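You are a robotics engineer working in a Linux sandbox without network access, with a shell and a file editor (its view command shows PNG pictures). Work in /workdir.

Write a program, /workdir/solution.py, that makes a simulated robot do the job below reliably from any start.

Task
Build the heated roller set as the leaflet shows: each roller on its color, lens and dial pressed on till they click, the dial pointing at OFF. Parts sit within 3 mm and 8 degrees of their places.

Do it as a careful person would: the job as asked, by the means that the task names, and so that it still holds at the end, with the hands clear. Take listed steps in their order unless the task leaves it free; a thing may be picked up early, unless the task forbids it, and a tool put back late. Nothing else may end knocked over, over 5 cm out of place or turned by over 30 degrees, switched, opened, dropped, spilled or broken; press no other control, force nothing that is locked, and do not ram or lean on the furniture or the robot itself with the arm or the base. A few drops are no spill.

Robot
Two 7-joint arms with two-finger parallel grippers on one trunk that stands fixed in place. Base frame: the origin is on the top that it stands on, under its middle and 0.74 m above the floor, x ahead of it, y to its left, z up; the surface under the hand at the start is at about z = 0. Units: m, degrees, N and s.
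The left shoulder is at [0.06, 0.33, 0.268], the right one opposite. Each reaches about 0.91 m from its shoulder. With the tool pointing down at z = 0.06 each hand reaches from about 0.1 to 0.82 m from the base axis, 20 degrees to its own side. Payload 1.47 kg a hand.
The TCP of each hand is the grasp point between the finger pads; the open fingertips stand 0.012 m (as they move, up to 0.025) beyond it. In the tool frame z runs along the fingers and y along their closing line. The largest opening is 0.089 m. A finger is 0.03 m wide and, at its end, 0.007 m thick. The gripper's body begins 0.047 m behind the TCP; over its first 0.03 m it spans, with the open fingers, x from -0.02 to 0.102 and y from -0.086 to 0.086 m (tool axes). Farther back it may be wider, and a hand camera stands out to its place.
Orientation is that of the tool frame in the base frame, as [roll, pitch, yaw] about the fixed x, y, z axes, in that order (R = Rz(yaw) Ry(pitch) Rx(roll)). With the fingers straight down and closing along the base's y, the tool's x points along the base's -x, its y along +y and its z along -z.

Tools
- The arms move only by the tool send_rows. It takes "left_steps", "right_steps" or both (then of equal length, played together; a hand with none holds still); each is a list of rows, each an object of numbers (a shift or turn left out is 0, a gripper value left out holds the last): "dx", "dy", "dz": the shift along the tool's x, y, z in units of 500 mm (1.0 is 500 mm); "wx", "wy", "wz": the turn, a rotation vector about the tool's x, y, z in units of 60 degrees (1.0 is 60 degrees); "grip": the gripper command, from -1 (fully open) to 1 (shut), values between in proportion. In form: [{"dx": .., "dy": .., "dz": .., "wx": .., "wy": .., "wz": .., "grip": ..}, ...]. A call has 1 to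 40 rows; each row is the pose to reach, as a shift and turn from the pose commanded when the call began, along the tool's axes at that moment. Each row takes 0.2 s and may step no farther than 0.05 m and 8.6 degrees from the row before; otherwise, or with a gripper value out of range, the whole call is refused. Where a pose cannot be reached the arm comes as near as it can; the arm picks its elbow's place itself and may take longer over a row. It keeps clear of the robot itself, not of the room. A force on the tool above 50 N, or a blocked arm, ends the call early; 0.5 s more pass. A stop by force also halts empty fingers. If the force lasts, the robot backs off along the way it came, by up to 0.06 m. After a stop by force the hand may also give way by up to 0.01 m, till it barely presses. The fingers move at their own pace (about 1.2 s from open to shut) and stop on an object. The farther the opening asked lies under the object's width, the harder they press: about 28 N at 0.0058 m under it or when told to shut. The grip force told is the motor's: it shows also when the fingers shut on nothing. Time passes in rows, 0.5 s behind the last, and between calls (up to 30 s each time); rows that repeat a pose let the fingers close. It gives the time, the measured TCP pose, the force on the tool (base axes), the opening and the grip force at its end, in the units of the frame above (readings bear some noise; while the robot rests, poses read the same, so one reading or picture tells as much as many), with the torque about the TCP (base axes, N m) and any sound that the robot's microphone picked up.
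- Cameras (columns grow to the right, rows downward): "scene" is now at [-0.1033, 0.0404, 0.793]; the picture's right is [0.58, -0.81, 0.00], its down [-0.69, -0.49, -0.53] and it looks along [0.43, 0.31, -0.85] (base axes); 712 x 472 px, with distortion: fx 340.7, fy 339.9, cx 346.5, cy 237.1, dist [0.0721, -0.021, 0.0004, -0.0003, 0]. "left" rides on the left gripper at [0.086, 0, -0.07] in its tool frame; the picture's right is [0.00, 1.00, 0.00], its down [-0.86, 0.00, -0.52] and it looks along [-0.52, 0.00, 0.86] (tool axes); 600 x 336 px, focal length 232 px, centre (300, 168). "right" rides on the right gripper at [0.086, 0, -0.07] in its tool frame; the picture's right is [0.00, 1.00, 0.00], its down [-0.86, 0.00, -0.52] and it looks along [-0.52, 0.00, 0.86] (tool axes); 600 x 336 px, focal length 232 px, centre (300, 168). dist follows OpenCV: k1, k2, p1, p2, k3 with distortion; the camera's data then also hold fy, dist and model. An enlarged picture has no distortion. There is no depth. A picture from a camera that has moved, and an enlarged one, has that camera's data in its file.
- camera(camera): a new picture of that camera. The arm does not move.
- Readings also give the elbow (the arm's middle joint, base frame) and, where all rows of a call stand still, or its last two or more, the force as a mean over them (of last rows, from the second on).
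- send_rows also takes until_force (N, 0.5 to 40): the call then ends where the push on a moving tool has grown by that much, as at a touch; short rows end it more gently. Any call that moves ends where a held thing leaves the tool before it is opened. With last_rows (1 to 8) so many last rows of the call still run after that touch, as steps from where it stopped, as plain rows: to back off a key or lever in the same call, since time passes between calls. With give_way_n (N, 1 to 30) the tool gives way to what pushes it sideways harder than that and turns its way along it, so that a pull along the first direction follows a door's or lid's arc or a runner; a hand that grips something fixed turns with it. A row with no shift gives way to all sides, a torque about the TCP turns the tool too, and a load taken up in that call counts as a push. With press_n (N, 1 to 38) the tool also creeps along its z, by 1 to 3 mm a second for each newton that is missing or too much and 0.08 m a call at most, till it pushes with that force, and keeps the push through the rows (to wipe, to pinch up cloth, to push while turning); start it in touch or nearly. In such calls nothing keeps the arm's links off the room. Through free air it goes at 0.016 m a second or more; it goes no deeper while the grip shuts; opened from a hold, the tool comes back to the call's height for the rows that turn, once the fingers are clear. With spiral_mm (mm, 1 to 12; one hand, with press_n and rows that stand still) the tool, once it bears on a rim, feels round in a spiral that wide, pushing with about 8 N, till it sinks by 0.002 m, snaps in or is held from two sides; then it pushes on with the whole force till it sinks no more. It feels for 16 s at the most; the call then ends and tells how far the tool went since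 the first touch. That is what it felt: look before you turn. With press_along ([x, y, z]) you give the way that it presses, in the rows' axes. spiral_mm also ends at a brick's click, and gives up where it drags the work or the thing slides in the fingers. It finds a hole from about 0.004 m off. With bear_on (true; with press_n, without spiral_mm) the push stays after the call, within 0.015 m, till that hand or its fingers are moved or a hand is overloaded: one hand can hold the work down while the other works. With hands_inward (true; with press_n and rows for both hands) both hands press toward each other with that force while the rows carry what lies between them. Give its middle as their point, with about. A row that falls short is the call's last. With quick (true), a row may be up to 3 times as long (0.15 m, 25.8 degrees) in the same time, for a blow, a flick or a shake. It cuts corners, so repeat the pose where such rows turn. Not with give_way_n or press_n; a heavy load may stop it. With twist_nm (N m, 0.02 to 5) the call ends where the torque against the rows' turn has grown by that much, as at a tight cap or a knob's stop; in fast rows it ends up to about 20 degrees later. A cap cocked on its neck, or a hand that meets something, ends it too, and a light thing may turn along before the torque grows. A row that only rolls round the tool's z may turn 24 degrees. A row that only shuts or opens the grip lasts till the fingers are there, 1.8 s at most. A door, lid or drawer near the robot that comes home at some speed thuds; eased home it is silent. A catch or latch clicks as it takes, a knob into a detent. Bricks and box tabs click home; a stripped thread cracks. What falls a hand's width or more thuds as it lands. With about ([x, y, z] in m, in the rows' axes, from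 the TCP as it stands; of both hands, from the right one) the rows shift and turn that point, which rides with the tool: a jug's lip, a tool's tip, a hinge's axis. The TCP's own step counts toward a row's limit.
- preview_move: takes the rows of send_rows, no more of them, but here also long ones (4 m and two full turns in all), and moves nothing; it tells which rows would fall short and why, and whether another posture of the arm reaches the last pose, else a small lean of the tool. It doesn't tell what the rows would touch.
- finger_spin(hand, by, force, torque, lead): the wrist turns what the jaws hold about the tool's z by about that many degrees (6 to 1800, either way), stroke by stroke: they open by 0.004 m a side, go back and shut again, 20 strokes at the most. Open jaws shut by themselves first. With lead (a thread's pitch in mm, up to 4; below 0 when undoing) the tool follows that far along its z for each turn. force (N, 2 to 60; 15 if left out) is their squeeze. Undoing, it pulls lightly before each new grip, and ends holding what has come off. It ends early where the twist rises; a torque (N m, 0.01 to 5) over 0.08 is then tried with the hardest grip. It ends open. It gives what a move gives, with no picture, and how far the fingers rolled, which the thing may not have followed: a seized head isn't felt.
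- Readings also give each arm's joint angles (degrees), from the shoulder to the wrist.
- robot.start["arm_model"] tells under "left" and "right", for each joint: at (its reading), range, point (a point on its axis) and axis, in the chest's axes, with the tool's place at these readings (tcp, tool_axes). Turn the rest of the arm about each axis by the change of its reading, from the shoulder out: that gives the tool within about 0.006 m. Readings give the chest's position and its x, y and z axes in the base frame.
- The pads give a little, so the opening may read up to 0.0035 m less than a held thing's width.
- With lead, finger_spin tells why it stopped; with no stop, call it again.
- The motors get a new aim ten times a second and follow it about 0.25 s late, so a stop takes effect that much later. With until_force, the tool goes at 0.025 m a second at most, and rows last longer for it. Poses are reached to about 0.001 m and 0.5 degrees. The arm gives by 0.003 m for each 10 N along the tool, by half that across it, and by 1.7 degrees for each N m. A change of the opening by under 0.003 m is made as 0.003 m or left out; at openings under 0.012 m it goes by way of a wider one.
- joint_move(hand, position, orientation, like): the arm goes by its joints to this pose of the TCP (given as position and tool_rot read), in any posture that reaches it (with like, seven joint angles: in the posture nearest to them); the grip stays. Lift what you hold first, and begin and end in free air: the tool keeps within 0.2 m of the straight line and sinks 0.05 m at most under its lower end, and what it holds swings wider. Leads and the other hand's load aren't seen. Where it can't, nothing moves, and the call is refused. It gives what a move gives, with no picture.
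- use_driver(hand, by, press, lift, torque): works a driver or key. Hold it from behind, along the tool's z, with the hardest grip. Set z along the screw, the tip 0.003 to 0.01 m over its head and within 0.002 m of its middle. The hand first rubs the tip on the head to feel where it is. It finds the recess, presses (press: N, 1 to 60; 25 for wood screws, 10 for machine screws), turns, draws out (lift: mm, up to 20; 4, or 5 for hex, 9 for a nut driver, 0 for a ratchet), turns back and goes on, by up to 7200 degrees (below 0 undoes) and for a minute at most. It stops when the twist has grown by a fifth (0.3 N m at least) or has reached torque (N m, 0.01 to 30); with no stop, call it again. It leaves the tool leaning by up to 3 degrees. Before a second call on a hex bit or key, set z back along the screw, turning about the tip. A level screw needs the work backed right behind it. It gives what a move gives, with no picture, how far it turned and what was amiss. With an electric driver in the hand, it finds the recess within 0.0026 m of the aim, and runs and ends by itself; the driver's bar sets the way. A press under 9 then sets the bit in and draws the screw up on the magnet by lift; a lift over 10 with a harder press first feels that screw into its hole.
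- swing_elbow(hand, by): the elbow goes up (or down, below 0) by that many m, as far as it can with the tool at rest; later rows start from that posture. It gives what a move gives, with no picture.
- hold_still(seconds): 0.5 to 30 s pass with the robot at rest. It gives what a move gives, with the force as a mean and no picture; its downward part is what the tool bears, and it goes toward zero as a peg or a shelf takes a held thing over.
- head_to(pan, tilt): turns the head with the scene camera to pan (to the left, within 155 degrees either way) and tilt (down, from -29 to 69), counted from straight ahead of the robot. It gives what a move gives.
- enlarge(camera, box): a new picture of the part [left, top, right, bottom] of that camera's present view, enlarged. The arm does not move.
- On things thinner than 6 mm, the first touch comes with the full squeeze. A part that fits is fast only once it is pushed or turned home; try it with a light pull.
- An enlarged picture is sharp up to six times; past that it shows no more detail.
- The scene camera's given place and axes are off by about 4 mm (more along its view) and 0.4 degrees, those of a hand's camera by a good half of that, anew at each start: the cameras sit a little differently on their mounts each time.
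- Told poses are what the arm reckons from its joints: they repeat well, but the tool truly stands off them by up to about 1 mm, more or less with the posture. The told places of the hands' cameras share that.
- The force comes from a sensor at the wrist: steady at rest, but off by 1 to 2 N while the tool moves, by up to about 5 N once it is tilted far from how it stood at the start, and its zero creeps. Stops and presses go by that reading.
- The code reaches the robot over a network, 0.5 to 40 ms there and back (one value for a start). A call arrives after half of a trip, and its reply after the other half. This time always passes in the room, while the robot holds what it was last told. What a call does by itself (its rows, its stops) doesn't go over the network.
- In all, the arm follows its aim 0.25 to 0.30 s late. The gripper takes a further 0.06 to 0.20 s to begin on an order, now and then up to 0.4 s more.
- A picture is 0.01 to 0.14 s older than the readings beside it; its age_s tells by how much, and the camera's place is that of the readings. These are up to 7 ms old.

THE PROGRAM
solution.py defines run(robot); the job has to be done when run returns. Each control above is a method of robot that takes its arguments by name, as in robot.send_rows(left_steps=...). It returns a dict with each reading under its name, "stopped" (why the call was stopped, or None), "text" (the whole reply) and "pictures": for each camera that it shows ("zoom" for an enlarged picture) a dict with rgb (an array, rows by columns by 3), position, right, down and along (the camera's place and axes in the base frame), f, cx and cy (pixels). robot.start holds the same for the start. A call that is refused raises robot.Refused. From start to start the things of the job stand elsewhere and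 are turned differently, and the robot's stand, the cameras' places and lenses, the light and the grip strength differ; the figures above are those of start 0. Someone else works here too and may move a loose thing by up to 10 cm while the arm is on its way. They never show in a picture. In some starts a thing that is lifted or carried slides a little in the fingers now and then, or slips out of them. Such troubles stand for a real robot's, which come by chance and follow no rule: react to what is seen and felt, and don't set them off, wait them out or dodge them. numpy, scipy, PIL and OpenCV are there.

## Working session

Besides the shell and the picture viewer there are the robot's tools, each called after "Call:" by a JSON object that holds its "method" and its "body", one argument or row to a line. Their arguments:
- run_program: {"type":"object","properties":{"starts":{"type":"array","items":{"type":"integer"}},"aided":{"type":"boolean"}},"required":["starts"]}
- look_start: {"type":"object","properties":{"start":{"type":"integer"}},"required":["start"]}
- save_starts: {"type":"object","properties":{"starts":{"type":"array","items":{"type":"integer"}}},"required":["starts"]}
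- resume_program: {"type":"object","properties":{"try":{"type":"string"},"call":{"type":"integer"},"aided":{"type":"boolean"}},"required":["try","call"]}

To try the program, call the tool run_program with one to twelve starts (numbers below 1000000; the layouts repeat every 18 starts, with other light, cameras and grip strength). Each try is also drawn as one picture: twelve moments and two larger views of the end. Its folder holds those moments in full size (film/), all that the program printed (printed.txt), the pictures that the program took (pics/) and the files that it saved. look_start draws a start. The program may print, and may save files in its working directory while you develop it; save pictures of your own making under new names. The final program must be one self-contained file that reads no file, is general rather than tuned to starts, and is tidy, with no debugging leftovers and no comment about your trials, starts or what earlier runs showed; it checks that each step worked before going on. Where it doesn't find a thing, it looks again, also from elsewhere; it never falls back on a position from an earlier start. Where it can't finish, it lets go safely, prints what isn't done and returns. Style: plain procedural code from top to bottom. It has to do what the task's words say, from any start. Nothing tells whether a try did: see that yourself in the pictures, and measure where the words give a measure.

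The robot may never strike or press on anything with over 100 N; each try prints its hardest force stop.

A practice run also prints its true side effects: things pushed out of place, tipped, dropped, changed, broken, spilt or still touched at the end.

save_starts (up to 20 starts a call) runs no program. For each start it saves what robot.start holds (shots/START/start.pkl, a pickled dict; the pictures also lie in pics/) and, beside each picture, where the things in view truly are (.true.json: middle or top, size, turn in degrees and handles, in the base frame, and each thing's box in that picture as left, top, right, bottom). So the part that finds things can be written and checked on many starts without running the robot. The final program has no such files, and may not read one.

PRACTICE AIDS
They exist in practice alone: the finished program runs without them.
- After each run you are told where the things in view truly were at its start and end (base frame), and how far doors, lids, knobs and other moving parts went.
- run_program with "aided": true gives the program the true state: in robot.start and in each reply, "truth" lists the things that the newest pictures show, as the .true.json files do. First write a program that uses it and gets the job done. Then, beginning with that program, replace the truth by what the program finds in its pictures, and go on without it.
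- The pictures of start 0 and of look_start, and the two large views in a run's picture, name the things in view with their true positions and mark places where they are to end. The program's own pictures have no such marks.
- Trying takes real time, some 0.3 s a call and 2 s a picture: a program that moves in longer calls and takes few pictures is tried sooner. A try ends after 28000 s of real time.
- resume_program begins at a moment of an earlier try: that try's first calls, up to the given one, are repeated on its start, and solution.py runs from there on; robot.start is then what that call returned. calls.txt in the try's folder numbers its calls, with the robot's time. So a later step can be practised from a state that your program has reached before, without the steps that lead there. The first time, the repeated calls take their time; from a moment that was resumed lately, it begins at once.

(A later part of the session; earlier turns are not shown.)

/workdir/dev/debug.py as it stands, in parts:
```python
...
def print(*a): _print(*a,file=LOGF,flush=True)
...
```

Call:
{"method": "run_program", "body": {
  "starts": [94,96,98,99,102,105,107,90,92,101,103,106]
}}

```text
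start 94: the program ran to its end; ended at 644 s after 526 calls; force stops 0; side effects: none; picture: runs/039_start94/film.png
truly, at the start (base frame, m): roller heater middle [0.354, 0.27, 0.05], turned -91.0 degrees; large roller middle [0.411, -0.01, 0.031], turned -115.0 degrees; large roller middle [0.505, -0.002, 0.031], turned -16.0 degrees; medium roller middle [0.309, -0.015, 0.031], turned -90.0 degrees; small roller middle [0.479, 0.127, 0.031], turned 116.0 degrees; small roller middle [0.256, 0.114, 0.031], turned 27.0 degrees; small roller middle [0.381, 0.109, 0.031], turned -90.0 degrees; small roller middle [0.205, 0.196, 0.031], turned -119.0 degrees; medium roller middle [0.309, 0.109, 0.031], turned -90.0 degrees; large roller middle [0.511, 0.068, 0.031], turned 174.0 degrees; large roller middle [0.451, 0.07, 0.031], turned -82.0 degrees; roller cover middle [0.391, 0.524, 0.05], turned -82.0 degrees; heat dial middle [0.104, 0.142, 0.009], turned -77.0 degrees; lamp lens middle [0.131, -0.032, 0.007], turned 72.0 degrees; face plate middle [0.405, -0.127, 0.011], turned -90.0 degrees; roller set leaflet middle [0.639, 0.337, 0.133], turned -99.0 degrees
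truly, at the end (base frame, m): roller heater middle [0.354, 0.27, 0.05], turned -91.0 degrees; roller deck middle [0.379, 0.269, 0.061], turned -91.0 degrees; large roller middle [0.35, 0.189, 0.083], turned -65.0 degrees; large roller middle [0.408, 0.349, 0.083], turned -2.0 degrees; medium roller middle [0.408, 0.269, 0.083], turned -46.0 degrees; small roller middle [0.406, 0.189, 0.083], turned 85.0 degrees; small roller middle [0.353, 0.31, 0.083], turned 72.0 degrees; small roller middle [0.407, 0.229, 0.083], turned -68.0 degrees; small roller middle [0.353, 0.35, 0.083], turned -135.0 degrees; medium roller middle [0.352, 0.27, 0.083], turned -61.0 degrees; large roller middle [0.351, 0.23, 0.083], turned 143.0 degrees; large roller middle [0.408, 0.308, 0.083], turned -9.0 degrees; pin tub middle [0.296, 0.346, 0.05], turned 94.0 degrees; roller cover middle [0.38, 0.27, 0.092], turned -91.0 degrees; heat dial middle [0.294, 0.201, 0.051], turned -92.0 degrees; lamp lens middle [0.295, 0.271, 0.045], turned -148.0 degrees
The roller set is built.

start 96: the program ran to its end; ended at 643 s after 532 calls; force stops 0; side effects: none; picture: runs/039_start96/film.png
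truly, at the start (base frame, m): roller heater middle [0.402, 0.271, 0.05], turned -83.0 degrees; roller deck middle [0.187, 0.518, 0.018], turned 160.0 degrees; large roller middle [0.382, -0.015, 0.031], turned -83.0 degrees; large roller middle [0.529, 0.025, 0.031], turned -85.0 degrees; medium roller middle [0.3, 0.002, 0.031], turned -13.0 degrees; small roller middle [0.479, 0.114, 0.031], turned -177.0 degrees; small roller middle [0.309, 0.046, 0.031], turned -90.0 degrees; small roller middle [0.398, 0.112, 0.031], turned -3.0 degrees; small roller middle [0.231, 0.124, 0.031], turned -112.0 degrees; medium roller middle [0.328, 0.101, 0.031], turned -156.0 degrees; large roller middle [0.473, 0.066, 0.031], turned 76.0 degrees; large roller middle [0.381, 0.046, 0.031], turned -90.0 degrees; pin tub middle [0.14, 0.236, 0.018], turned -107.0 degrees; roller cover middle [0.463, 0.527, 0.05], turned -87.0 degrees; heat dial middle [0.251, 0.076, 0.009], turned -104.0 degrees; lamp lens middle [0.208, -0.071, 0.007], turned 41.0 degrees
truly, at the end (base frame, m): roller heater middle [0.402, 0.27, 0.05], turned -83.0 degrees; roller deck middle [0.427, 0.273, 0.061], turned 97.0 degrees; large roller middle [0.409, 0.19, 0.083], turned -76.0 degrees; large roller middle [0.45, 0.316, 0.083], turned -3.0 degrees; medium roller middle [0.4, 0.27, 0.083], turned 9.0 degrees; small roller middle [0.465, 0.197, 0.083], turned -171.0 degrees; small roller middle [0.395, 0.309, 0.083], turned -53.0 degrees; small roller middle [0.46, 0.238, 0.083], turned -11.0 degrees; small roller middle [0.39, 0.349, 0.083], turned -45.0 degrees; medium roller middle [0.455, 0.277, 0.083], turned -134.0 degrees; large roller middle [0.404, 0.23, 0.083], turned 113.0 degrees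; large roller middle [0.445, 0.356, 0.083], turned -23.0 degrees; pin tub middle [0.334, 0.337, 0.05], turned 50.0 degrees; roller cover middle [0.428, 0.272, 0.092], turned -83.0 degrees; heat dial middle [0.353, 0.194, 0.051], turned -82.0 degrees; lamp lens middle [0.344, 0.263, 0.045], turned -115.0 degrees
The roller set is built.

start 98: the program ran to its end; ended at 800 s after 631 calls; force stops 0; side effects: none; picture: runs/039_start98/film.png
truly, at the start (base frame, m): roller heater middle [0.296, 0.135, 0.05], turned -87.0 degrees; roller deck middle [0.22, 0.383, 0.02], turned -90.0 degrees; large roller middle [0.306, -0.18, 0.031], turned -95.0 degrees; large roller middle [0.5, -0.159, 0.031], turned -105.0 degrees; medium roller middle [0.187, -0.092, 0.031], turned 123.0 degrees; small roller middle [0.427, 0.112, 0.031], turned -136.0 degrees; small roller middle [0.277, -0.107, 0.031], turned 128.0 degrees; small roller middle [0.331, -0.041, 0.031], turned -90.0 degrees; small roller middle [0.219, -0.039, 0.031], turned 67.0 degrees; medium roller middle [0.118, 0.097, 0.031], turned -21.0 degrees; large roller middle [0.431, -0.103, 0.031], turned 150.0 degrees; large roller middle [0.363, -0.107, 0.031], turned -101.0 degrees; pin tub middle [0.063, 0.182, 0.018], turned 14.0 degrees; roller cover middle [0.367, 0.383, 0.05], turned -90.0 degrees; heat dial middle [0.127, -0.104, 0.009], turned 156.0 degrees; lamp lens middle [0.242, -0.205, 0.007], turned -100.0 degrees
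truly, at the end (base frame, m): roller heater middle [0.296, 0.135, 0.05], turned -87.0 degrees; roller deck middle [0.321, 0.136, 0.061], turned -87.0 degrees; large roller middle [0.346, 0.218, 0.083], turned -47.0 degrees; large roller middle [0.297, 0.056, 0.083], turned -117.0 degrees; medium roller middle [0.293, 0.136, 0.083], turned 163.0 degrees; small roller middle [0.29, 0.215, 0.083], turned -43.0 degrees; small roller middle [0.354, 0.058, 0.083], turned -169.0 degrees; small roller middle [0.352, 0.098, 0.083], turned -31.0 degrees; small roller middle [0.292, 0.176, 0.083], turned 84.0 degrees; medium roller middle [0.35, 0.138, 0.083], turned -4.0 degrees; large roller middle [0.296, 0.095, 0.083], turned -147.0 degrees; large roller middle [0.348, 0.178, 0.083], turned -114.0 degrees; pin tub middle [0.235, 0.207, 0.05], turned 3.0 degrees; roller cover middle [0.322, 0.137, 0.092], turned -87.0 degrees; heat dial middle [0.241, 0.062, 0.051], turned -88.0 degrees; lamp lens middle [0.238, 0.132, 0.045], turned 80.0 degrees
the pin tub stopped 11 mm over its seat
the pin tub stopped 10 mm over its seat
the pin tub stopped 11 mm over its seat
the pin tub stopped 11 mm over its seat
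the cover is no longer between the fingers
The roller set is built.

start 99: the program ran to its end; ended at 710 s after 596 calls; force stops 0; side effects: none; picture: runs/039_start99/film.png
truly, at the start (base frame, m): roller heater middle [0.265, 0.274, 0.05], turned -90.0 degrees; large roller middle [0.376, -0.029, 0.031], turned 154.0 degrees; large roller middle [0.387, 0.051, 0.031], turned -6.0 degrees; medium roller middle [0.321, -0.01, 0.031], turned -92.0 degrees; small roller middle [0.35, 0.126, 0.031], turned -21.0 degrees; small roller middle [0.196, 0.028, 0.031], turned -167.0 degrees; small roller middle [0.281, 0.109, 0.031], turned -90.0 degrees; small roller middle [0.073, 0.199, 0.031], turned 169.0 degrees; medium roller middle [0.209, 0.129, 0.031], turned -2.0 degrees; large roller middle [0.481, 0.035, 0.031], turned -163.0 degrees; large roller middle [0.307, 0.047, 0.031], turned -92.0 degrees; pin tub middle [0.412, 0.107, 0.018], turned 96.0 degrees; roller cover middle [0.309, 0.526, 0.05], turned -83.0 degrees; heat dial middle [0.058, 0.061, 0.009], turned -175.0 degrees; lamp lens middle [0.121, 0.098, 0.007], turned -34.0 degrees; roller set leaflet middle [0.515, 0.398, 0.133], turned -87.0 degrees
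truly, at the end (base frame, m): roller heater middle [0.267, 0.27, 0.05], turned -91.0 degrees; roller deck middle [0.292, 0.269, 0.061], turned -91.0 degrees; large roller middle [0.264, 0.23, 0.083], turned -117.0 degrees; large roller middle [0.263, 0.19, 0.083], turned 19.0 degrees; medium roller middle [0.32, 0.269, 0.083], turned -62.0 degrees; small roller middle [0.32, 0.229, 0.083], turned -38.0 degrees; small roller middle [0.319, 0.188, 0.083], turned -124.0 degrees; small roller middle [0.266, 0.31, 0.083], turned -92.0 degrees; small roller middle [0.267, 0.35, 0.083], turned -162.0 degrees; medium roller middle [0.265, 0.27, 0.083], turned -3.0 degrees; large roller middle [0.322, 0.348, 0.083], turned -165.0 degrees; large roller middle [0.322, 0.308, 0.083], turned -63.0 degrees; pin tub middle [0.211, 0.346, 0.05], turned 169.0 degrees; roller cover middle [0.291, 0.268, 0.092], turned -91.0 degrees; heat dial middle [0.206, 0.201, 0.051], turned -94.0 degrees; lamp lens middle [0.208, 0.271, 0.045], turned 114.0 degrees
The roller set is built.

start 102: the program ran to its end; ended at 756 s after 631 calls; force stops 0; side effects: none; picture: runs/039_start102/film.png
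truly, at the start (base frame, m): roller heater middle [0.314, 0.283, 0.05], turned -92.0 degrees; roller deck middle [0.008, 0.507, 0.013], turned -132.0 degrees; large roller middle [0.244, -0.019, 0.031], turned -92.0 degrees; large roller middle [0.484, 0.055, 0.031], turned -84.0 degrees; medium roller middle [0.053, 0.089, 0.031], turned -28.0 degrees; small roller middle [0.397, 0.09, 0.031], turned -161.0 degrees; small roller middle [0.196, 0.058, 0.031], turned 64.0 degrees; small roller middle [0.281, 0.109, 0.031], turned -90.0 degrees; small roller middle [0.137, 0.109, 0.031], turned -90.0 degrees; medium roller middle [0.209, 0.109, 0.031], turned -90.0 degrees; large roller middle [0.415, -0.007, 0.031], turned -131.0 degrees; large roller middle [0.323, 0.041, 0.031], turned -71.0 degrees; pin tub middle [0.036, 0.222, 0.018], turned 1.0 degrees; roller cover middle [0.317, 0.532, 0.05], turned -90.0 degrees; lamp lens middle [0.079, -0.067, 0.007], turned 64.0 degrees; roller set leaflet middle [0.551, 0.313, 0.133], turned -86.0 degrees
truly, at the end (base frame, m): roller heater middle [0.314, 0.284, 0.05], turned -92.0 degrees; roller deck middle [0.34, 0.283, 0.061], turned 88.0 degrees; large roller middle [0.369, 0.322, 0.083], turned -94.0 degrees; large roller middle [0.37, 0.362, 0.083], turned -26.0 degrees; medium roller middle [0.311, 0.284, 0.083], turned 104.0 degrees; small roller middle [0.365, 0.203, 0.083], turned -148.0 degrees; small roller middle [0.312, 0.324, 0.083], turned 93.0 degrees; small roller middle [0.366, 0.243, 0.083], turned -32.0 degrees; small roller middle [0.314, 0.364, 0.083], turned -62.0 degrees; medium roller middle [0.367, 0.283, 0.083], turned -32.0 degrees; large roller middle [0.309, 0.204, 0.083],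 turned -73.0 degrees; large roller middle [0.31, 0.244, 0.083], turned -118.0 degrees; pin tub middle [0.257, 0.361, 0.05], turned 180.0 degrees; roller cover middle [0.34, 0.283, 0.092], turned -92.0 degrees; heat dial middle [0.253, 0.216, 0.051], turned -92.0 degrees; lamp lens middle [0.255, 0.286, 0.045], turned -91.0 degrees
things round the dial are not as they were
the dial is no longer between the fingers
The roller set is built.

start 105: the program ran to its end; ended at 718 s after 588 calls; force stops 0; side effects: none; picture: runs/039_start105/film.png
truly, at the start (base frame, m): roller heater middle [0.365, 0.274, 0.05], turned -90.0 degrees; roller deck middle [0.119, 0.484, 0.017], turned -25.0 degrees; large roller middle [0.381, -0.016, 0.031], turned -90.0 degrees; large roller middle [0.48, -0.022, 0.031], turned -172.0 degrees; medium roller middle [0.309, -0.016, 0.031], turned -90.0 degrees; small roller middle [0.461, 0.093, 0.031], turned 30.0 degrees; small roller middle [0.239, 0.035, 0.031], turned 59.0 degrees; small roller middle [0.242, 0.218, 0.031], turned -99.0 degrees; small roller middle [0.163, 0.201, 0.031], turned 87.0 degrees; medium roller middle [0.231, 0.087, 0.031], turned 153.0 degrees; large roller middle [0.5, 0.044, 0.031], turned -10.0 degrees; large roller middle [0.331, 0.074, 0.031], turned -89.0 degrees; pin tub middle [0.136, 0.149, 0.018], turned -48.0 degrees; roller cover middle [0.452, 0.53, 0.05], turned -93.0 degrees; heat dial middle [0.154, 0.09, 0.009], turned -127.0 degrees; lamp lens middle [0.148, -0.008, 0.007], turned 45.0 degrees
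truly, at the end (base frame, m): roller heater middle [0.369, 0.277, 0.05], turned -90.0 degrees; roller deck middle [0.394, 0.277, 0.061], turned -90.0 degrees; large roller middle [0.422, 0.317, 0.083], turned -14.0 degrees; large roller middle [0.367, 0.197, 0.083], turned -156.0 degrees; medium roller middle [0.422, 0.277, 0.083], turned -74.0 degrees; small roller middle [0.366, 0.316, 0.083], turned 121.0 degrees; small roller middle [0.423, 0.237, 0.083], turned 105.0 degrees; small roller middle [0.423, 0.197, 0.083], turned 166.0 degrees; small roller middle [0.365, 0.357, 0.083], turned 58.0 degrees; medium roller middle [0.366, 0.277, 0.083], turned 169.0 degrees; large roller middle [0.367, 0.237, 0.083], turned 35.0 degrees; large roller middle [0.421, 0.356, 0.083], turned -89.0 degrees; pin tub middle [0.31, 0.351, 0.05], turned 152.0 degrees; roller cover middle [0.395, 0.276, 0.092], turned -90.0 degrees; heat dial middle [0.31, 0.206, 0.051], turned -90.0 degrees; lamp lens middle [0.31, 0.276, 0.045], turned -88.0 degrees
the small roller has turned in the fingers
the small roller has turned in the fingers
the pin tub is no longer between the fingers
The roller set is built.

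start 107: the program ran to its end; ended at 682 s after 568 calls; force stops 0; side effects: none; picture: runs/039_start107/film.png
truly, at the start (base frame, m): roller heater middle [0.365, 0.274, 0.05], turned -90.0 degrees; roller deck middle [0.192, 0.497, 0.018], turned -19.0 degrees; large roller middle [0.353, -0.02, 0.031], turned -83.0 degrees; large roller middle [0.552, 0.09, 0.031], turned -107.0 degrees; medium roller middle [0.287, -0.045, 0.031], turned 130.0 degrees; small roller middle [0.362, 0.105, 0.031], turned -15.0 degrees; small roller middle [0.309, 0.046, 0.031], turned -90.0 degrees; small roller middle [0.478, 0.112, 0.031], turned 169.0 degrees; small roller middle [0.212, 0.104, 0.031], turned -82.0 degrees; medium roller middle [0.309, 0.109, 0.031], turned -90.0 degrees; large roller middle [0.494, 0.056, 0.031], turned -87.0 degrees; large roller middle [0.404, 0.051, 0.031], turned -78.0 degrees; pin tub middle [0.208, 0.233, 0.018], turned 122.0 degrees; roller cover middle [0.421, 0.531, 0.05], turned -87.0 degrees; heat dial middle [0.06, 0.151, 0.009], turned 35.0 degrees; lamp lens middle [0.082, 0.038, 0.007], turned 56.0 degrees
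truly, at the end (base frame, m): roller heater middle [0.362, 0.274, 0.05], turned -92.0 degrees; roller deck middle [0.387, 0.273, 0.061], turned -92.0 degrees; large roller middle [0.358, 0.194, 0.083], turned 5.0 degrees; large roller middle [0.416, 0.312, 0.083], turned -107.0 degrees; medium roller middle [0.36, 0.273, 0.083], turned -111.0 degrees; small roller middle [0.361, 0.313, 0.083], turned -17.0 degrees; small roller middle [0.412, 0.192, 0.083], turned -46.0 degrees; small roller middle [0.414, 0.232, 0.083], turned -178.0 degrees; small roller middle [0.361, 0.353, 0.083], turned 8.0 degrees; medium roller middle [0.416, 0.272, 0.083], turned -46.0 degrees; large roller middle [0.358, 0.233, 0.083], turned -44.0 degrees; large roller middle [0.417, 0.351, 0.083], turned -19.0 degrees; pin tub middle [0.305, 0.35, 0.05], turned -115.0 degrees; roller cover middle [0.386, 0.274, 0.092], turned -92.0 degrees; heat dial middle [0.301, 0.205, 0.051], turned -92.0 degrees; lamp lens middle [0.303, 0.275, 0.045], turned 93.0 degrees
The roller set is built.

start 90: the program ran to its end; ended at 678 s after 566 calls; force stops 0; side effects: none; picture: runs/039_start90/film.png
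truly, at the start (base frame, m): roller heater middle [0.383, 0.262, 0.05], turned -90.0 degrees; roller deck middle [0.139, 0.467, 0.017], turned -176.0 degrees; large roller middle [0.381, -0.015, 0.031], turned -90.0 degrees; large roller middle [0.565, 0.073, 0.031], turned -96.0 degrees; medium roller middle [0.309, -0.015, 0.031], turned -90.0 degrees; small roller middle [0.453, 0.109, 0.031], turned -90.0 degrees; small roller middle [0.309, 0.047, 0.031], turned -90.0 degrees; small roller middle [0.381, 0.109, 0.031], turned -90.0 degrees; small roller middle [0.266, 0.205, 0.031], turned -64.0 degrees; medium roller middle [0.329, 0.108, 0.031], turned 94.0 degrees; large roller middle [0.475, 0.051, 0.031], turned -87.0 degrees; large roller middle [0.42, 0.036, 0.031], turned -89.0 degrees; pin tub middle [0.21, 0.246, 0.018], turned 66.0 degrees; roller cover middle [0.407, 0.513, 0.05], turned -92.0 degrees; heat dial middle [0.247, 0.092, 0.009], turned 108.0 degrees; lamp lens middle [0.215, -0.006, 0.007], turned 56.0 degrees
truly, at the end (base frame, m): roller heater middle [0.383, 0.264, 0.05], turned -91.0 degrees; roller deck middle [0.409, 0.263, 0.061], turned 89.0 degrees; large roller middle [0.379, 0.224, 0.083], turned -91.0 degrees; large roller middle [0.379, 0.183, 0.083], turned -60.0 degrees; medium roller middle [0.436, 0.262, 0.083], turned 45.0 degrees; small roller middle [0.381, 0.303, 0.083], turned -46.0 degrees; small roller middle [0.434, 0.182, 0.083], turned -61.0 degrees; small roller middle [0.435, 0.222, 0.083], turned -122.0 degrees; small roller middle [0.382, 0.344, 0.083], turned -66.0 degrees; medium roller middle [0.38, 0.263, 0.083], turned 137.0 degrees; large roller middle [0.437, 0.302, 0.083], turned -52.0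 degrees; large roller middle [0.438, 0.342, 0.083], turned -75.0 degrees; pin tub middle [0.326, 0.34, 0.05], turned -10.0 degrees; roller cover middle [0.409, 0.262, 0.092], turned -91.0 degrees; heat dial middle [0.323, 0.195, 0.051], turned -90.0 degrees; lamp lens middle [0.324, 0.265, 0.045], turned 143.0 degrees
the dial has turned in the fingers
The roller set is built.

start 92: the program ran to its end; ended at 716 s after 576 calls; force stops 0; side effects: none; picture: runs/039_start92/film.png
truly, at the start (base frame, m): roller heater middle [0.385, 0.173, 0.05], turned -87.0 degrees; roller deck middle [0.203, 0.467, 0.018], turned -14.0 degrees; large roller middle [0.381, -0.115, 0.031], turned -90.0 degrees; large roller middle [0.453, -0.115, 0.031], turned -90.0 degrees; medium roller middle [0.185, -0.115, 0.031], turned 12.0 degrees; small roller middle [0.415, 0.018, 0.031], turned 159.0 degrees; small roller middle [0.309, -0.053, 0.031], turned -90.0 degrees; small roller middle [0.365, 0.023, 0.031], turned -2.0 degrees; small roller middle [0.112, 0.064, 0.031], turned -101.0 degrees; medium roller middle [0.309, 0.009, 0.031], turned -90.0 degrees; large roller middle [0.472, -0.014, 0.031], turned -87.0 degrees; large roller middle [0.358, -0.06, 0.031], turned -101.0 degrees; pin tub middle [0.212, 0.09, 0.018], turned 66.0 degrees; roller cover middle [0.403, 0.426, 0.05], turned -85.0 degrees; heat dial middle [0.093, -0.071, 0.009], turned -70.0 degrees; lamp lens middle [0.196, -0.169, 0.007], turned -170.0 degrees
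truly, at the end (base frame, m): roller heater middle [0.385, 0.172, 0.05], turned -87.0 degrees; roller deck middle [0.41, 0.174, 0.061], turned -87.0 degrees; large roller middle [0.384, 0.132, 0.083], turned -87.0 degrees; large roller middle [0.386, 0.092, 0.083], turned -87.0 degrees; medium roller middle [0.383, 0.172, 0.083], turned 120.0 degrees; small roller middle [0.442, 0.095, 0.083], turned 176.0 degrees; small roller middle [0.44, 0.135, 0.083], turned -43.0 degrees; small roller middle [0.381, 0.212, 0.083], turned 17.0 degrees; small roller middle [0.379, 0.252, 0.083], turned -46.0 degrees; medium roller middle [0.438, 0.174, 0.083], turned 32.0 degrees; large roller middle [0.437, 0.215, 0.083], turned -69.0 degrees; large roller middle [0.435, 0.254, 0.083], turned -113.0 degrees; pin tub middle [0.323, 0.244, 0.05], turned 129.0 degrees; roller cover middle [0.411, 0.174, 0.092], turned -87.0 degrees; heat dial middle [0.329, 0.1, 0.051], turned -87.0 degrees; lamp lens middle [0.326, 0.17, 0.045], turned -73.0 degrees
the dial is not seen to point at OFF
The roller set is built.

start 101: the program ran to its end; ended at 674 s after 559 calls; force stops 0; side effects: none; picture: runs/039_start101/film.png
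truly, at the start (base frame, m): roller heater middle [0.36, 0.181, 0.05], turned -86.0 degrees; roller deck middle [0.27, 0.432, 0.02], turned -90.0 degrees; large roller middle [0.407, -0.123, 0.031], turned -88.0 degrees; large roller middle [0.641, -0.038, 0.031], turned 110.0 degrees; medium roller middle [0.309, -0.116, 0.031], turned -90.0 degrees; small roller middle [0.526, 0.045, 0.031], turned -68.0 degrees; small roller middle [0.309, -0.054, 0.031], turned -90.0 degrees; small roller middle [0.429, -0.009, 0.031], turned -133.0 degrees; small roller middle [0.092, 0.055, 0.031], turned 41.0 degrees; medium roller middle [0.309, 0.009, 0.031], turned -90.0 degrees; large roller middle [0.473, -0.065, 0.031], turned -96.0 degrees; large roller middle [0.356, -0.055, 0.031], turned -83.0 degrees; pin tub middle [0.135, 0.137, 0.018], turned -177.0 degrees; roller cover middle [0.417, 0.432, 0.05], turned -90.0 degrees; heat dial middle [0.174, -0.067, 0.009], turned 160.0 degrees; lamp lens middle [0.239, -0.142, 0.007], turned 43.0 degrees
truly, at the end (base frame, m): roller heater middle [0.357, 0.181, 0.05], turned -87.0 degrees; roller deck middle [0.382, 0.182, 0.061], turned -87.0 degrees; large roller middle [0.357, 0.141, 0.083], turned -55.0 degrees; large roller middle [0.406, 0.263, 0.083], turned 112.0 degrees; medium roller middle [0.354, 0.181, 0.083], turned -27.0 degrees; small roller middle [0.412, 0.144, 0.083], turned -96.0 degrees; small roller middle [0.352, 0.221, 0.083], turned -73.0 degrees; small roller middle [0.35, 0.261, 0.083], turned -145.0 degrees; small roller middle [0.414, 0.104, 0.083], turned 59.0 degrees; medium roller middle [0.41, 0.184, 0.083], turned -147.0 degrees; large roller middle [0.359, 0.101, 0.083], turned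 -48.0 degrees; large roller middle [0.408, 0.223, 0.083], turned -5.0 degrees; pin tub middle [0.294, 0.253, 0.05], turned 171.0 degrees; roller cover middle [0.381, 0.183, 0.092], turned -87.0 degrees; heat dial middle [0.301, 0.108, 0.051], turned -88.0 degrees; lamp lens middle [0.298, 0.178, 0.045], turned 69.0 degrees
The roller set is built.

start 103: the program ran to its end; ended at 704 s after 558 calls; force stops 0; side effects: none; picture: runs/039_start103/film.png
truly, at the start (base frame, m): roller heater middle [0.321, 0.293, 0.05], turned 2.0 degrees; roller deck middle [0.27, 0.532, 0.02], turned -90.0 degrees; large roller middle [0.359, -0.022, 0.031], turned -78.0 degrees; large roller middle [0.454, 0.014, 0.031], turned -92.0 degrees; medium roller middle [0.29, -0.007, 0.031], turned -49.0 degrees; small roller middle [0.335, 0.162, 0.031], turned -27.0 degrees; small roller middle [0.309, 0.046, 0.031], turned -90.0 degrees; small roller middle [0.435, 0.083, 0.031], turned -103.0 degrees; small roller middle [0.156, 0.203, 0.031], turned 29.0 degrees; medium roller middle [0.309, 0.109, 0.031], turned -90.0 degrees; large roller middle [0.529, -0.016, 0.031], turned 138.0 degrees; large roller middle [0.359, 0.054, 0.031], turned -157.0 degrees; roller cover middle [0.405, 0.52, 0.05], turned -87.0 degrees; heat dial middle [0.211, 0.095, 0.009], turned -47.0 degrees; lamp lens middle [0.128, 0.078, 0.007], turned -127.0 degrees; face plate middle [0.405, -0.127, 0.011], turned -90.0 degrees
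truly, at the end (base frame, m): roller heater middle [0.321, 0.293, 0.05], turned 2.0 degrees; roller deck middle [0.32, 0.318, 0.061], turned 3.0 degrees; large roller middle [0.361, 0.292, 0.083], turned -75.0 degrees; large roller middle [0.402, 0.294, 0.083], turned -60.0 degrees; medium roller middle [0.321, 0.29, 0.083], turned 29.0 degrees; small roller middle [0.281, 0.288, 0.083], turned 20.0 degrees; small roller middle [0.358, 0.348, 0.083], turned -85.0 degrees; small roller middle [0.399, 0.35, 0.083], turned 5.0 degrees; small roller middle [0.241, 0.287, 0.083], turned 62.0 degrees; medium roller middle [0.318, 0.347, 0.083], turned -43.0 degrees; large roller middle [0.239, 0.343, 0.083], turned -131.0 degrees; large roller middle [0.279, 0.344, 0.083], turned -169.0 degrees; pin tub middle [0.249, 0.231, 0.05], turned -41.0 degrees; roller cover middle [0.32, 0.318, 0.092], turned 3.0 degrees; heat dial middle [0.394, 0.237, 0.051], turned 2.0 degrees; lamp lens middle [0.324, 0.234, 0.045], turned 141.0 degrees
The roller set is built.

start 106: the program ran to its end; ended at 648 s after 536 calls; force stops 0; side effects: none; picture: runs/039_start106/film.png
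truly, at the start (base frame, m): roller heater middle [0.359, 0.286, 0.05], turned -91.0 degrees; roller deck middle [0.22, 0.532, 0.017], turned 151.0 degrees; large roller middle [0.331, -0.005, 0.031], turned 100.0 degrees; large roller middle [0.408, -0.015, 0.031], turned -99.0 degrees; medium roller middle [0.267, -0.028, 0.031], turned -82.0 degrees; small roller middle [0.492, 0.218, 0.031], turned 17.0 degrees; small roller middle [0.203, 0.121, 0.031], turned -178.0 degrees; small roller middle [0.394, 0.119, 0.031], turned 61.0 degrees; small roller middle [0.08, 0.185, 0.031], turned -70.0 degrees; medium roller middle [0.302, 0.089, 0.031], turned 147.0 degrees; large roller middle [0.434, 0.069, 0.031], turned -89.0 degrees; large roller middle [0.381, 0.046, 0.031], turned -90.0 degrees; pin tub middle [0.2, 0.337, 0.018], turned 150.0 degrees; roller cover middle [0.417, 0.532, 0.05], turned -90.0 degrees; heat dial middle [0.135, 0.145, 0.009], turned -61.0 degrees; lamp lens middle [0.219, -0.15, 0.007], turned -156.0 degrees
truly, at the end (base frame, m): roller heater middle [0.359, 0.286, 0.05], turned -91.0 degrees; roller deck middle [0.384, 0.285, 0.061], turned 89.0 degrees; large roller middle [0.355, 0.245, 0.083], turned 84.0 degrees; large roller middle [0.355, 0.206, 0.083], turned -101.0 degrees; medium roller middle [0.356, 0.286, 0.083], turned -8.0 degrees; small roller middle [0.41, 0.205, 0.083], turned 76.0 degrees; small roller middle [0.357, 0.366, 0.083], turned -165.0 degrees; small roller middle [0.412, 0.245, 0.083], turned 44.0 degrees; small roller middle [0.356, 0.326, 0.083], turned -70.0 degrees; medium roller middle [0.412, 0.285, 0.083], turned 161.0 degrees; large roller middle [0.413, 0.364, 0.083], turned -15.0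 degrees; large roller middle [0.413, 0.324, 0.083], turned -39.0 degrees; pin tub middle [0.301, 0.362, 0.05], turned 59.0 degrees; roller cover middle [0.384, 0.285, 0.092], turned -91.0 degrees; heat dial middle [0.299, 0.217, 0.051], turned -91.0 degrees; lamp lens middle [0.3, 0.287, 0.045], turned -109.0 degrees
The roller set is built.
```

```bash
cd /workdir; ls runs/039_start94 runs/039_start94/film | head -40; cat runs/039_start98/printed.txt; ls dev | tr '\n' ' '
```

```text
runs/039_start94:
calls.txt
film
film.png
pics
printed.txt
solution.py

runs/039_start94/film:
00_0s.png
01_23s.png
02_80s.png
03_103s.png
04_131s.png
05_165s.png
06_218s.png
07_271s.png
08_336s.png
09_417s.png
10_542s.png
11_644s.png
the pin tub stopped 11 mm over its seat
the pin tub stopped 10 mm over its seat
the pin tub stopped 11 mm over its seat
the pin tub stopped 11 mm over its seat
the cover is no longer between the fingers
The roller set is built.
base0.py caps.py debug.py drops.py e_common.py e_geo.py e_jl.py e_jm.py e_prev.py e_survey.py ed.py fc.py final.py k0.py lib.py mkres.py mont.py pfit.py rep.py show.py t1.py t10.py t11.py t12.py t13.py t14.py t15.py t16.py t17.py t18.py t19.py t2.py t20.py t21.py t22.py t23.py t24.py t25.py t26.py t27.py t28.py t29.py t3.py t30.py t31.py t32.py t33.py t34.py t35.py t36.py t37.py t38.py t39.py t4.py t40.py t41.py t42.py t43.py t44.py t45.py t46.py t47.py t48.py t49.py t5.py t50.py t51.py t52.py t53.py t54.py t55.py t56.py t57.py t58.py t59.py t6.py t60.py t7.py u.py x_dial.py x_dial2.py 
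```

View /workdir/runs/039_start98/film.png

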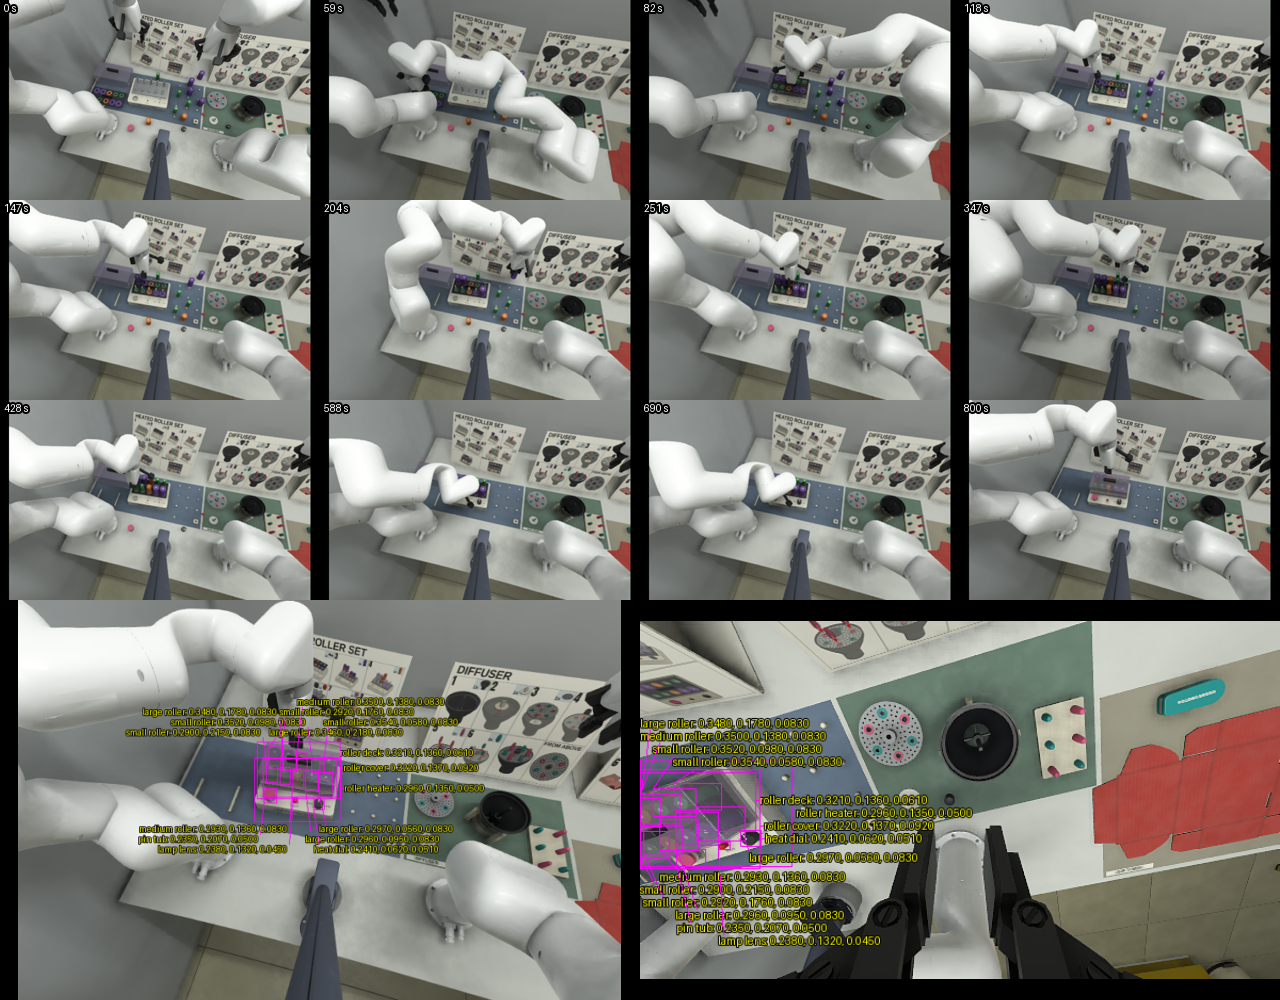

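```bash
cd /workdir; cat > dev/verify.py <<'E'
# rows: start; heater x y yaw; deck x y yaw; cover x y yaw; dial x y yaw; lens x y; tub x y; rollers L L M S S S S M L L (x y)
import sys,numpy as np
SEAT={'deck':(0,25),'cover':(0,25),'dial':(70,-59),'lens':(0,-59),'tub':(-75,-59)}
POST={'L':[(80,-3),(40,-3),(-40,53),(-80,53)],'M':[(0,-3),(0,53)],'S':[(-40,-3),(-80,-3),(40,53),(80,53)]}
for line in sys.stdin:
    v=list(map(float,line.split()))
    if not v: continue
    s,v=int(v[0]),v[1:]; h=np.array(v[:2]); a=np.radians(v[2]); R=np.array([[np.cos(a),np.sin(a)],[-np.sin(a),np.cos(a)]])
    loc=lambda p:R@(np.array(p)-h)
    e={k:np.linalg.norm(loc(v[i:i+2])-SEAT[k]) for k,i in (('deck',3),('cover',6),('dial',9),('lens',12),('tub',14))}
    r=[]; used=set()
    for j,k in enumerate('LLMSSSSMLL'):
        d=np.linalg.norm(loc(v[16+2*j:18+2*j])-np.array(POST[k]),axis=1); r.append(d.min()); used.add((k,d.argmin()))
    t=lambda x,p:(x-v[2]+p/2)%p-p/2
    print(s,' '.join(f'{k} {x:.1f}' for k,x in e.items()),f'rollers<={max(r):.1f} ({len(used)} posts) | turn deck {t(v[5],180):.0f} cover {t(v[8],180):.0f} dial {t(v[11],360):.0f}')
E
python dev/verify.py <<'E'
94 354 270 -91 379 269 -91 380 270 -91 294 201 -92 295 271 296 346 350 189 408 349 408 269 406 189 353 310 407 229 353 350 352 270 351 230 408 308
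96 402 270 -83 427 273 97 428 272 -83 353 194 -82 344 263 334 337 409 190 450 316 400 270 465 197 395 309 460 238 390 349 455 277 404 230 445 356
98 296 135 -87 321 136 -87 322 137 -87 241 62 -88 238 132 235 207 346 218 297 56 293 136 290 215 354 58 352 98 292 176 350 138 296 95 348 178
99 267 270 -91 292 269 -91 291 268 -91 206 201 -94 208 271 211 346 264 230 263 190 320 269 320 229 319 188 266 310 267 350 265 270 322 348 322 308
102 314 284 -92 340 283 88 340 283 -92 253 216 -92 255 286 257 361 369 322 370 362 311 284 365 203 312 324 366 243 314 364 367 283 309 204 310 244
105 369 277 -90 394 277 -90 395 276 -90 310 206 -90 310 276 310 351 422 317 367 197 422 277 366 316 423 237 423 197 365 357 366 277 367 237 421 356
107 362 274 -92 387 273 -92 386 274 -92 301 205 -92 303 275 305 350 358 194 416 312 360 273 361 313 412 192 414 232 361 353 416 272 358 233 417 351
90 383 264 -91 409 263 89 409 262 -91 323 195 -90 324 265 326 340 379 224 379 183 436 262 381 303 434 182 435 222 382 344 380 263 437 302 438 342
92 385 172 -87 410 174 -87 411 174 -87 329 100 -87 326 170 323 244 384 132 386 92 383 172 442 95 440 135 381 212 379 252 438 174 437 215 435 254
101 357 181 -87 382 182 -87 381 183 -87 301 108 -88 298 178 294 253 357 141 406 263 354 181 412 144 352 221 350 261 414 104 410 184 359 101 408 223
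103 321 293 2 320 318 3 320 318 3 394 237 2 324 234 249 231 361 292 402 294 321 290 281 288 358 348 399 350 241 287 318 347 239 343 279 344
106 359 286 -91 384 285 89 384 285 -91 299 217 -91 300 287 301 362 355 245 355 206 356 286 410 205 357 366 412 245 356 326 412 285 413 364 413 324
E
grep -n "" runs/039_start98/calls.txt | sed -n '500,600p' | cut -c1-200
```

```text
94 deck 0.6 cover 1.1 dial 0.2 lens 0.0 tub 0.3 rollers<=1.3 (10 posts) | turn deck 0 cover 0 dial -1
96 deck 0.2 cover 1.6 dial 1.2 lens 0.6 tub 0.4 rollers<=1.3 (10 posts) | turn deck 0 cover 0 dial 1
98 deck 0.3 cover 1.2 dial 0.3 lens 0.9 tub 1.9 rollers<=1.6 (10 posts) | turn deck 0 cover 0 dial -1
99 deck 0.6 cover 1.9 dial 0.8 lens 0.0 tub 1.7 rollers<=1.7 (10 posts) | turn deck 0 cover 0 dial -3
102 deck 1.0 cover 1.0 dial 0.4 lens 0.1 tub 0.7 rollers<=1.1 (10 posts) | turn deck 0 cover 0 dial 0
105 deck 0.0 cover 1.4 dial 1.0 lens 1.0 tub 1.0 rollers<=1.4 (10 posts) | turn deck 0 cover 0 dial 0
107 deck 0.1 cover 1.3 dial 1.2 lens 1.1 tub 1.2 rollers<=1.8 (10 posts) | turn deck 0 cover 0 dial 0
90 deck 1.2 cover 1.9 dial 0.2 lens 0.0 tub 0.7 rollers<=1.2 (10 posts) | turn deck 0 cover 0 dial 1
92 deck 0.7 cover 1.2 dial 1.2 lens 1.1 tub 0.9 rollers<=1.4 (10 posts) | turn deck 0 cover 0 dial 0
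101 deck 0.3 cover 1.2 dial 0.7 lens 0.1 tub 0.2 rollers<=0.9 (10 posts) | turn deck 0 cover 0 dial -1
103 deck 0.1 cover 0.1 dial 1.1 lens 0.9 tub 1.0 rollers<=1.5 (10 posts) | turn deck 1 cover 1 dial 0
106 deck 0.6 cover 0.6 dial 0.2 lens 0.0 tub 0.3 rollers<=1.1 (10 posts) | turn deck 0 cover 0 dial 0
500:500 597.9 s camera
501:501 597.9 s enlarge
502:502 599.0 s send_rows
503:503 599.8 s send_rows
504:504 601.5 s send_rows
505:505 603.0 s hold_still
506:506 605.1 s send_rows
507:507 621.8 s send_rows
508:508 623.0 s send_rows
509:509 624.5 s hold_still
510:510 626.8 s send_rows
511:511 627.6 s joint_move
512:512 628.7 s hold_still
513:513 628.7 s camera
514:514 629.6 s send_rows
515:515 631.2 s send_rows
516:516 631.2 s camera
517:517 631.2 s enlarge
518:518 632.3 s send_rows
519:519 633.0 s send_rows
520:520 634.6 s send_rows
521:521 636.1 s hold_still
522:522 638.2 s send_rows
523:523 654.9 s send_rows
524:524 656.1 s send_rows
525:525 657.6 s hold_still
526:526 660.0 s send_rows
527:527 660.8 s joint_move
528:528 661.8 s hold_still
529:529 661.8 s camera
530:530 662.8 s send_rows
531:531 664.4 s send_rows
532:532 664.4 s camera
533:533 664.4 s enlarge
534:534 665.6 s send_rows
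535:535 666.4 s send_rows
536:536 668.0 s send_rows
537:537 669.6 s hold_still
538:538 671.7 s send_rows
539:539 688.4 s send_rows
540:540 689.7 s send_rows
541:541 691.2 s hold_still
542:542 693.5 s send_rows
543:543 696.0 s joint_move
544:544 697.0 s hold_still
545:545 697.0 s camera
546:546 697.0 s enlarge
547:547 698.9 s send_rows
548:548 702.5 s send_rows
549:549 704.0 s hold_still
550:550 705.2 s send_rows
551:551 706.3 s send_rows
552:552 707.6 s send_rows
553:553 708.4 s send_rows
554:554 709.8 s joint_move
555:555 710.8 s hold_still
556:556 710.8 s camera
557:557 712.4 s send_rows
558:558 712.4 s camera
559:559 713.4 s send_rows
560:560 715.3 s send_rows
561:561 716.4 s send_rows
562:562 718.0 s send_rows
563:563 719.3 s send_rows
564:564 721.1 s joint_move
565:565 723.9 s joint_move
566:566 725.4 s joint_move
567:567 726.4 s hold_still
568:568 726.4 s camera
569:569 727.3 s send_rows
570:570 728.8 s send_rows
571:571 728.8 s camera
572:572 728.9 s enlarge
573:573 729.9 s send_rows
574:574 730.6 s send_rows
575:575 732.9 s send_rows
576:576 734.7 s send_rows
577:577 736.2 s hold_still
578:578 737.3 s send_rows
579:579 738.4 s send_rows
580:580 739.7 s send_rows
581:581 739.7 s camera
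582:582 741.1 s send_rows
583:583 743.5 s joint_move
584:584 746.6 s joint_move
585:585 747.6 s hold_still
586:586 747.6 s camera
587:587 749.2 s send_rows
588:588 749.2 s camera
589:589 750.0 s send_rows
590:590 752.0 s send_rows
591:591 753.1 s send_rows
592:592 754.6 s send_rows
593:593 756.2 s send_rows
594:594 757.8 s hold_still
595:595 759.1 s joint_move
596:596 760.1 s hold_still
597:597 760.2 s camera
598:598 761.8 s send_rows
599:599 763.2 s joint_move
600:600 764.2 s hold_still
```

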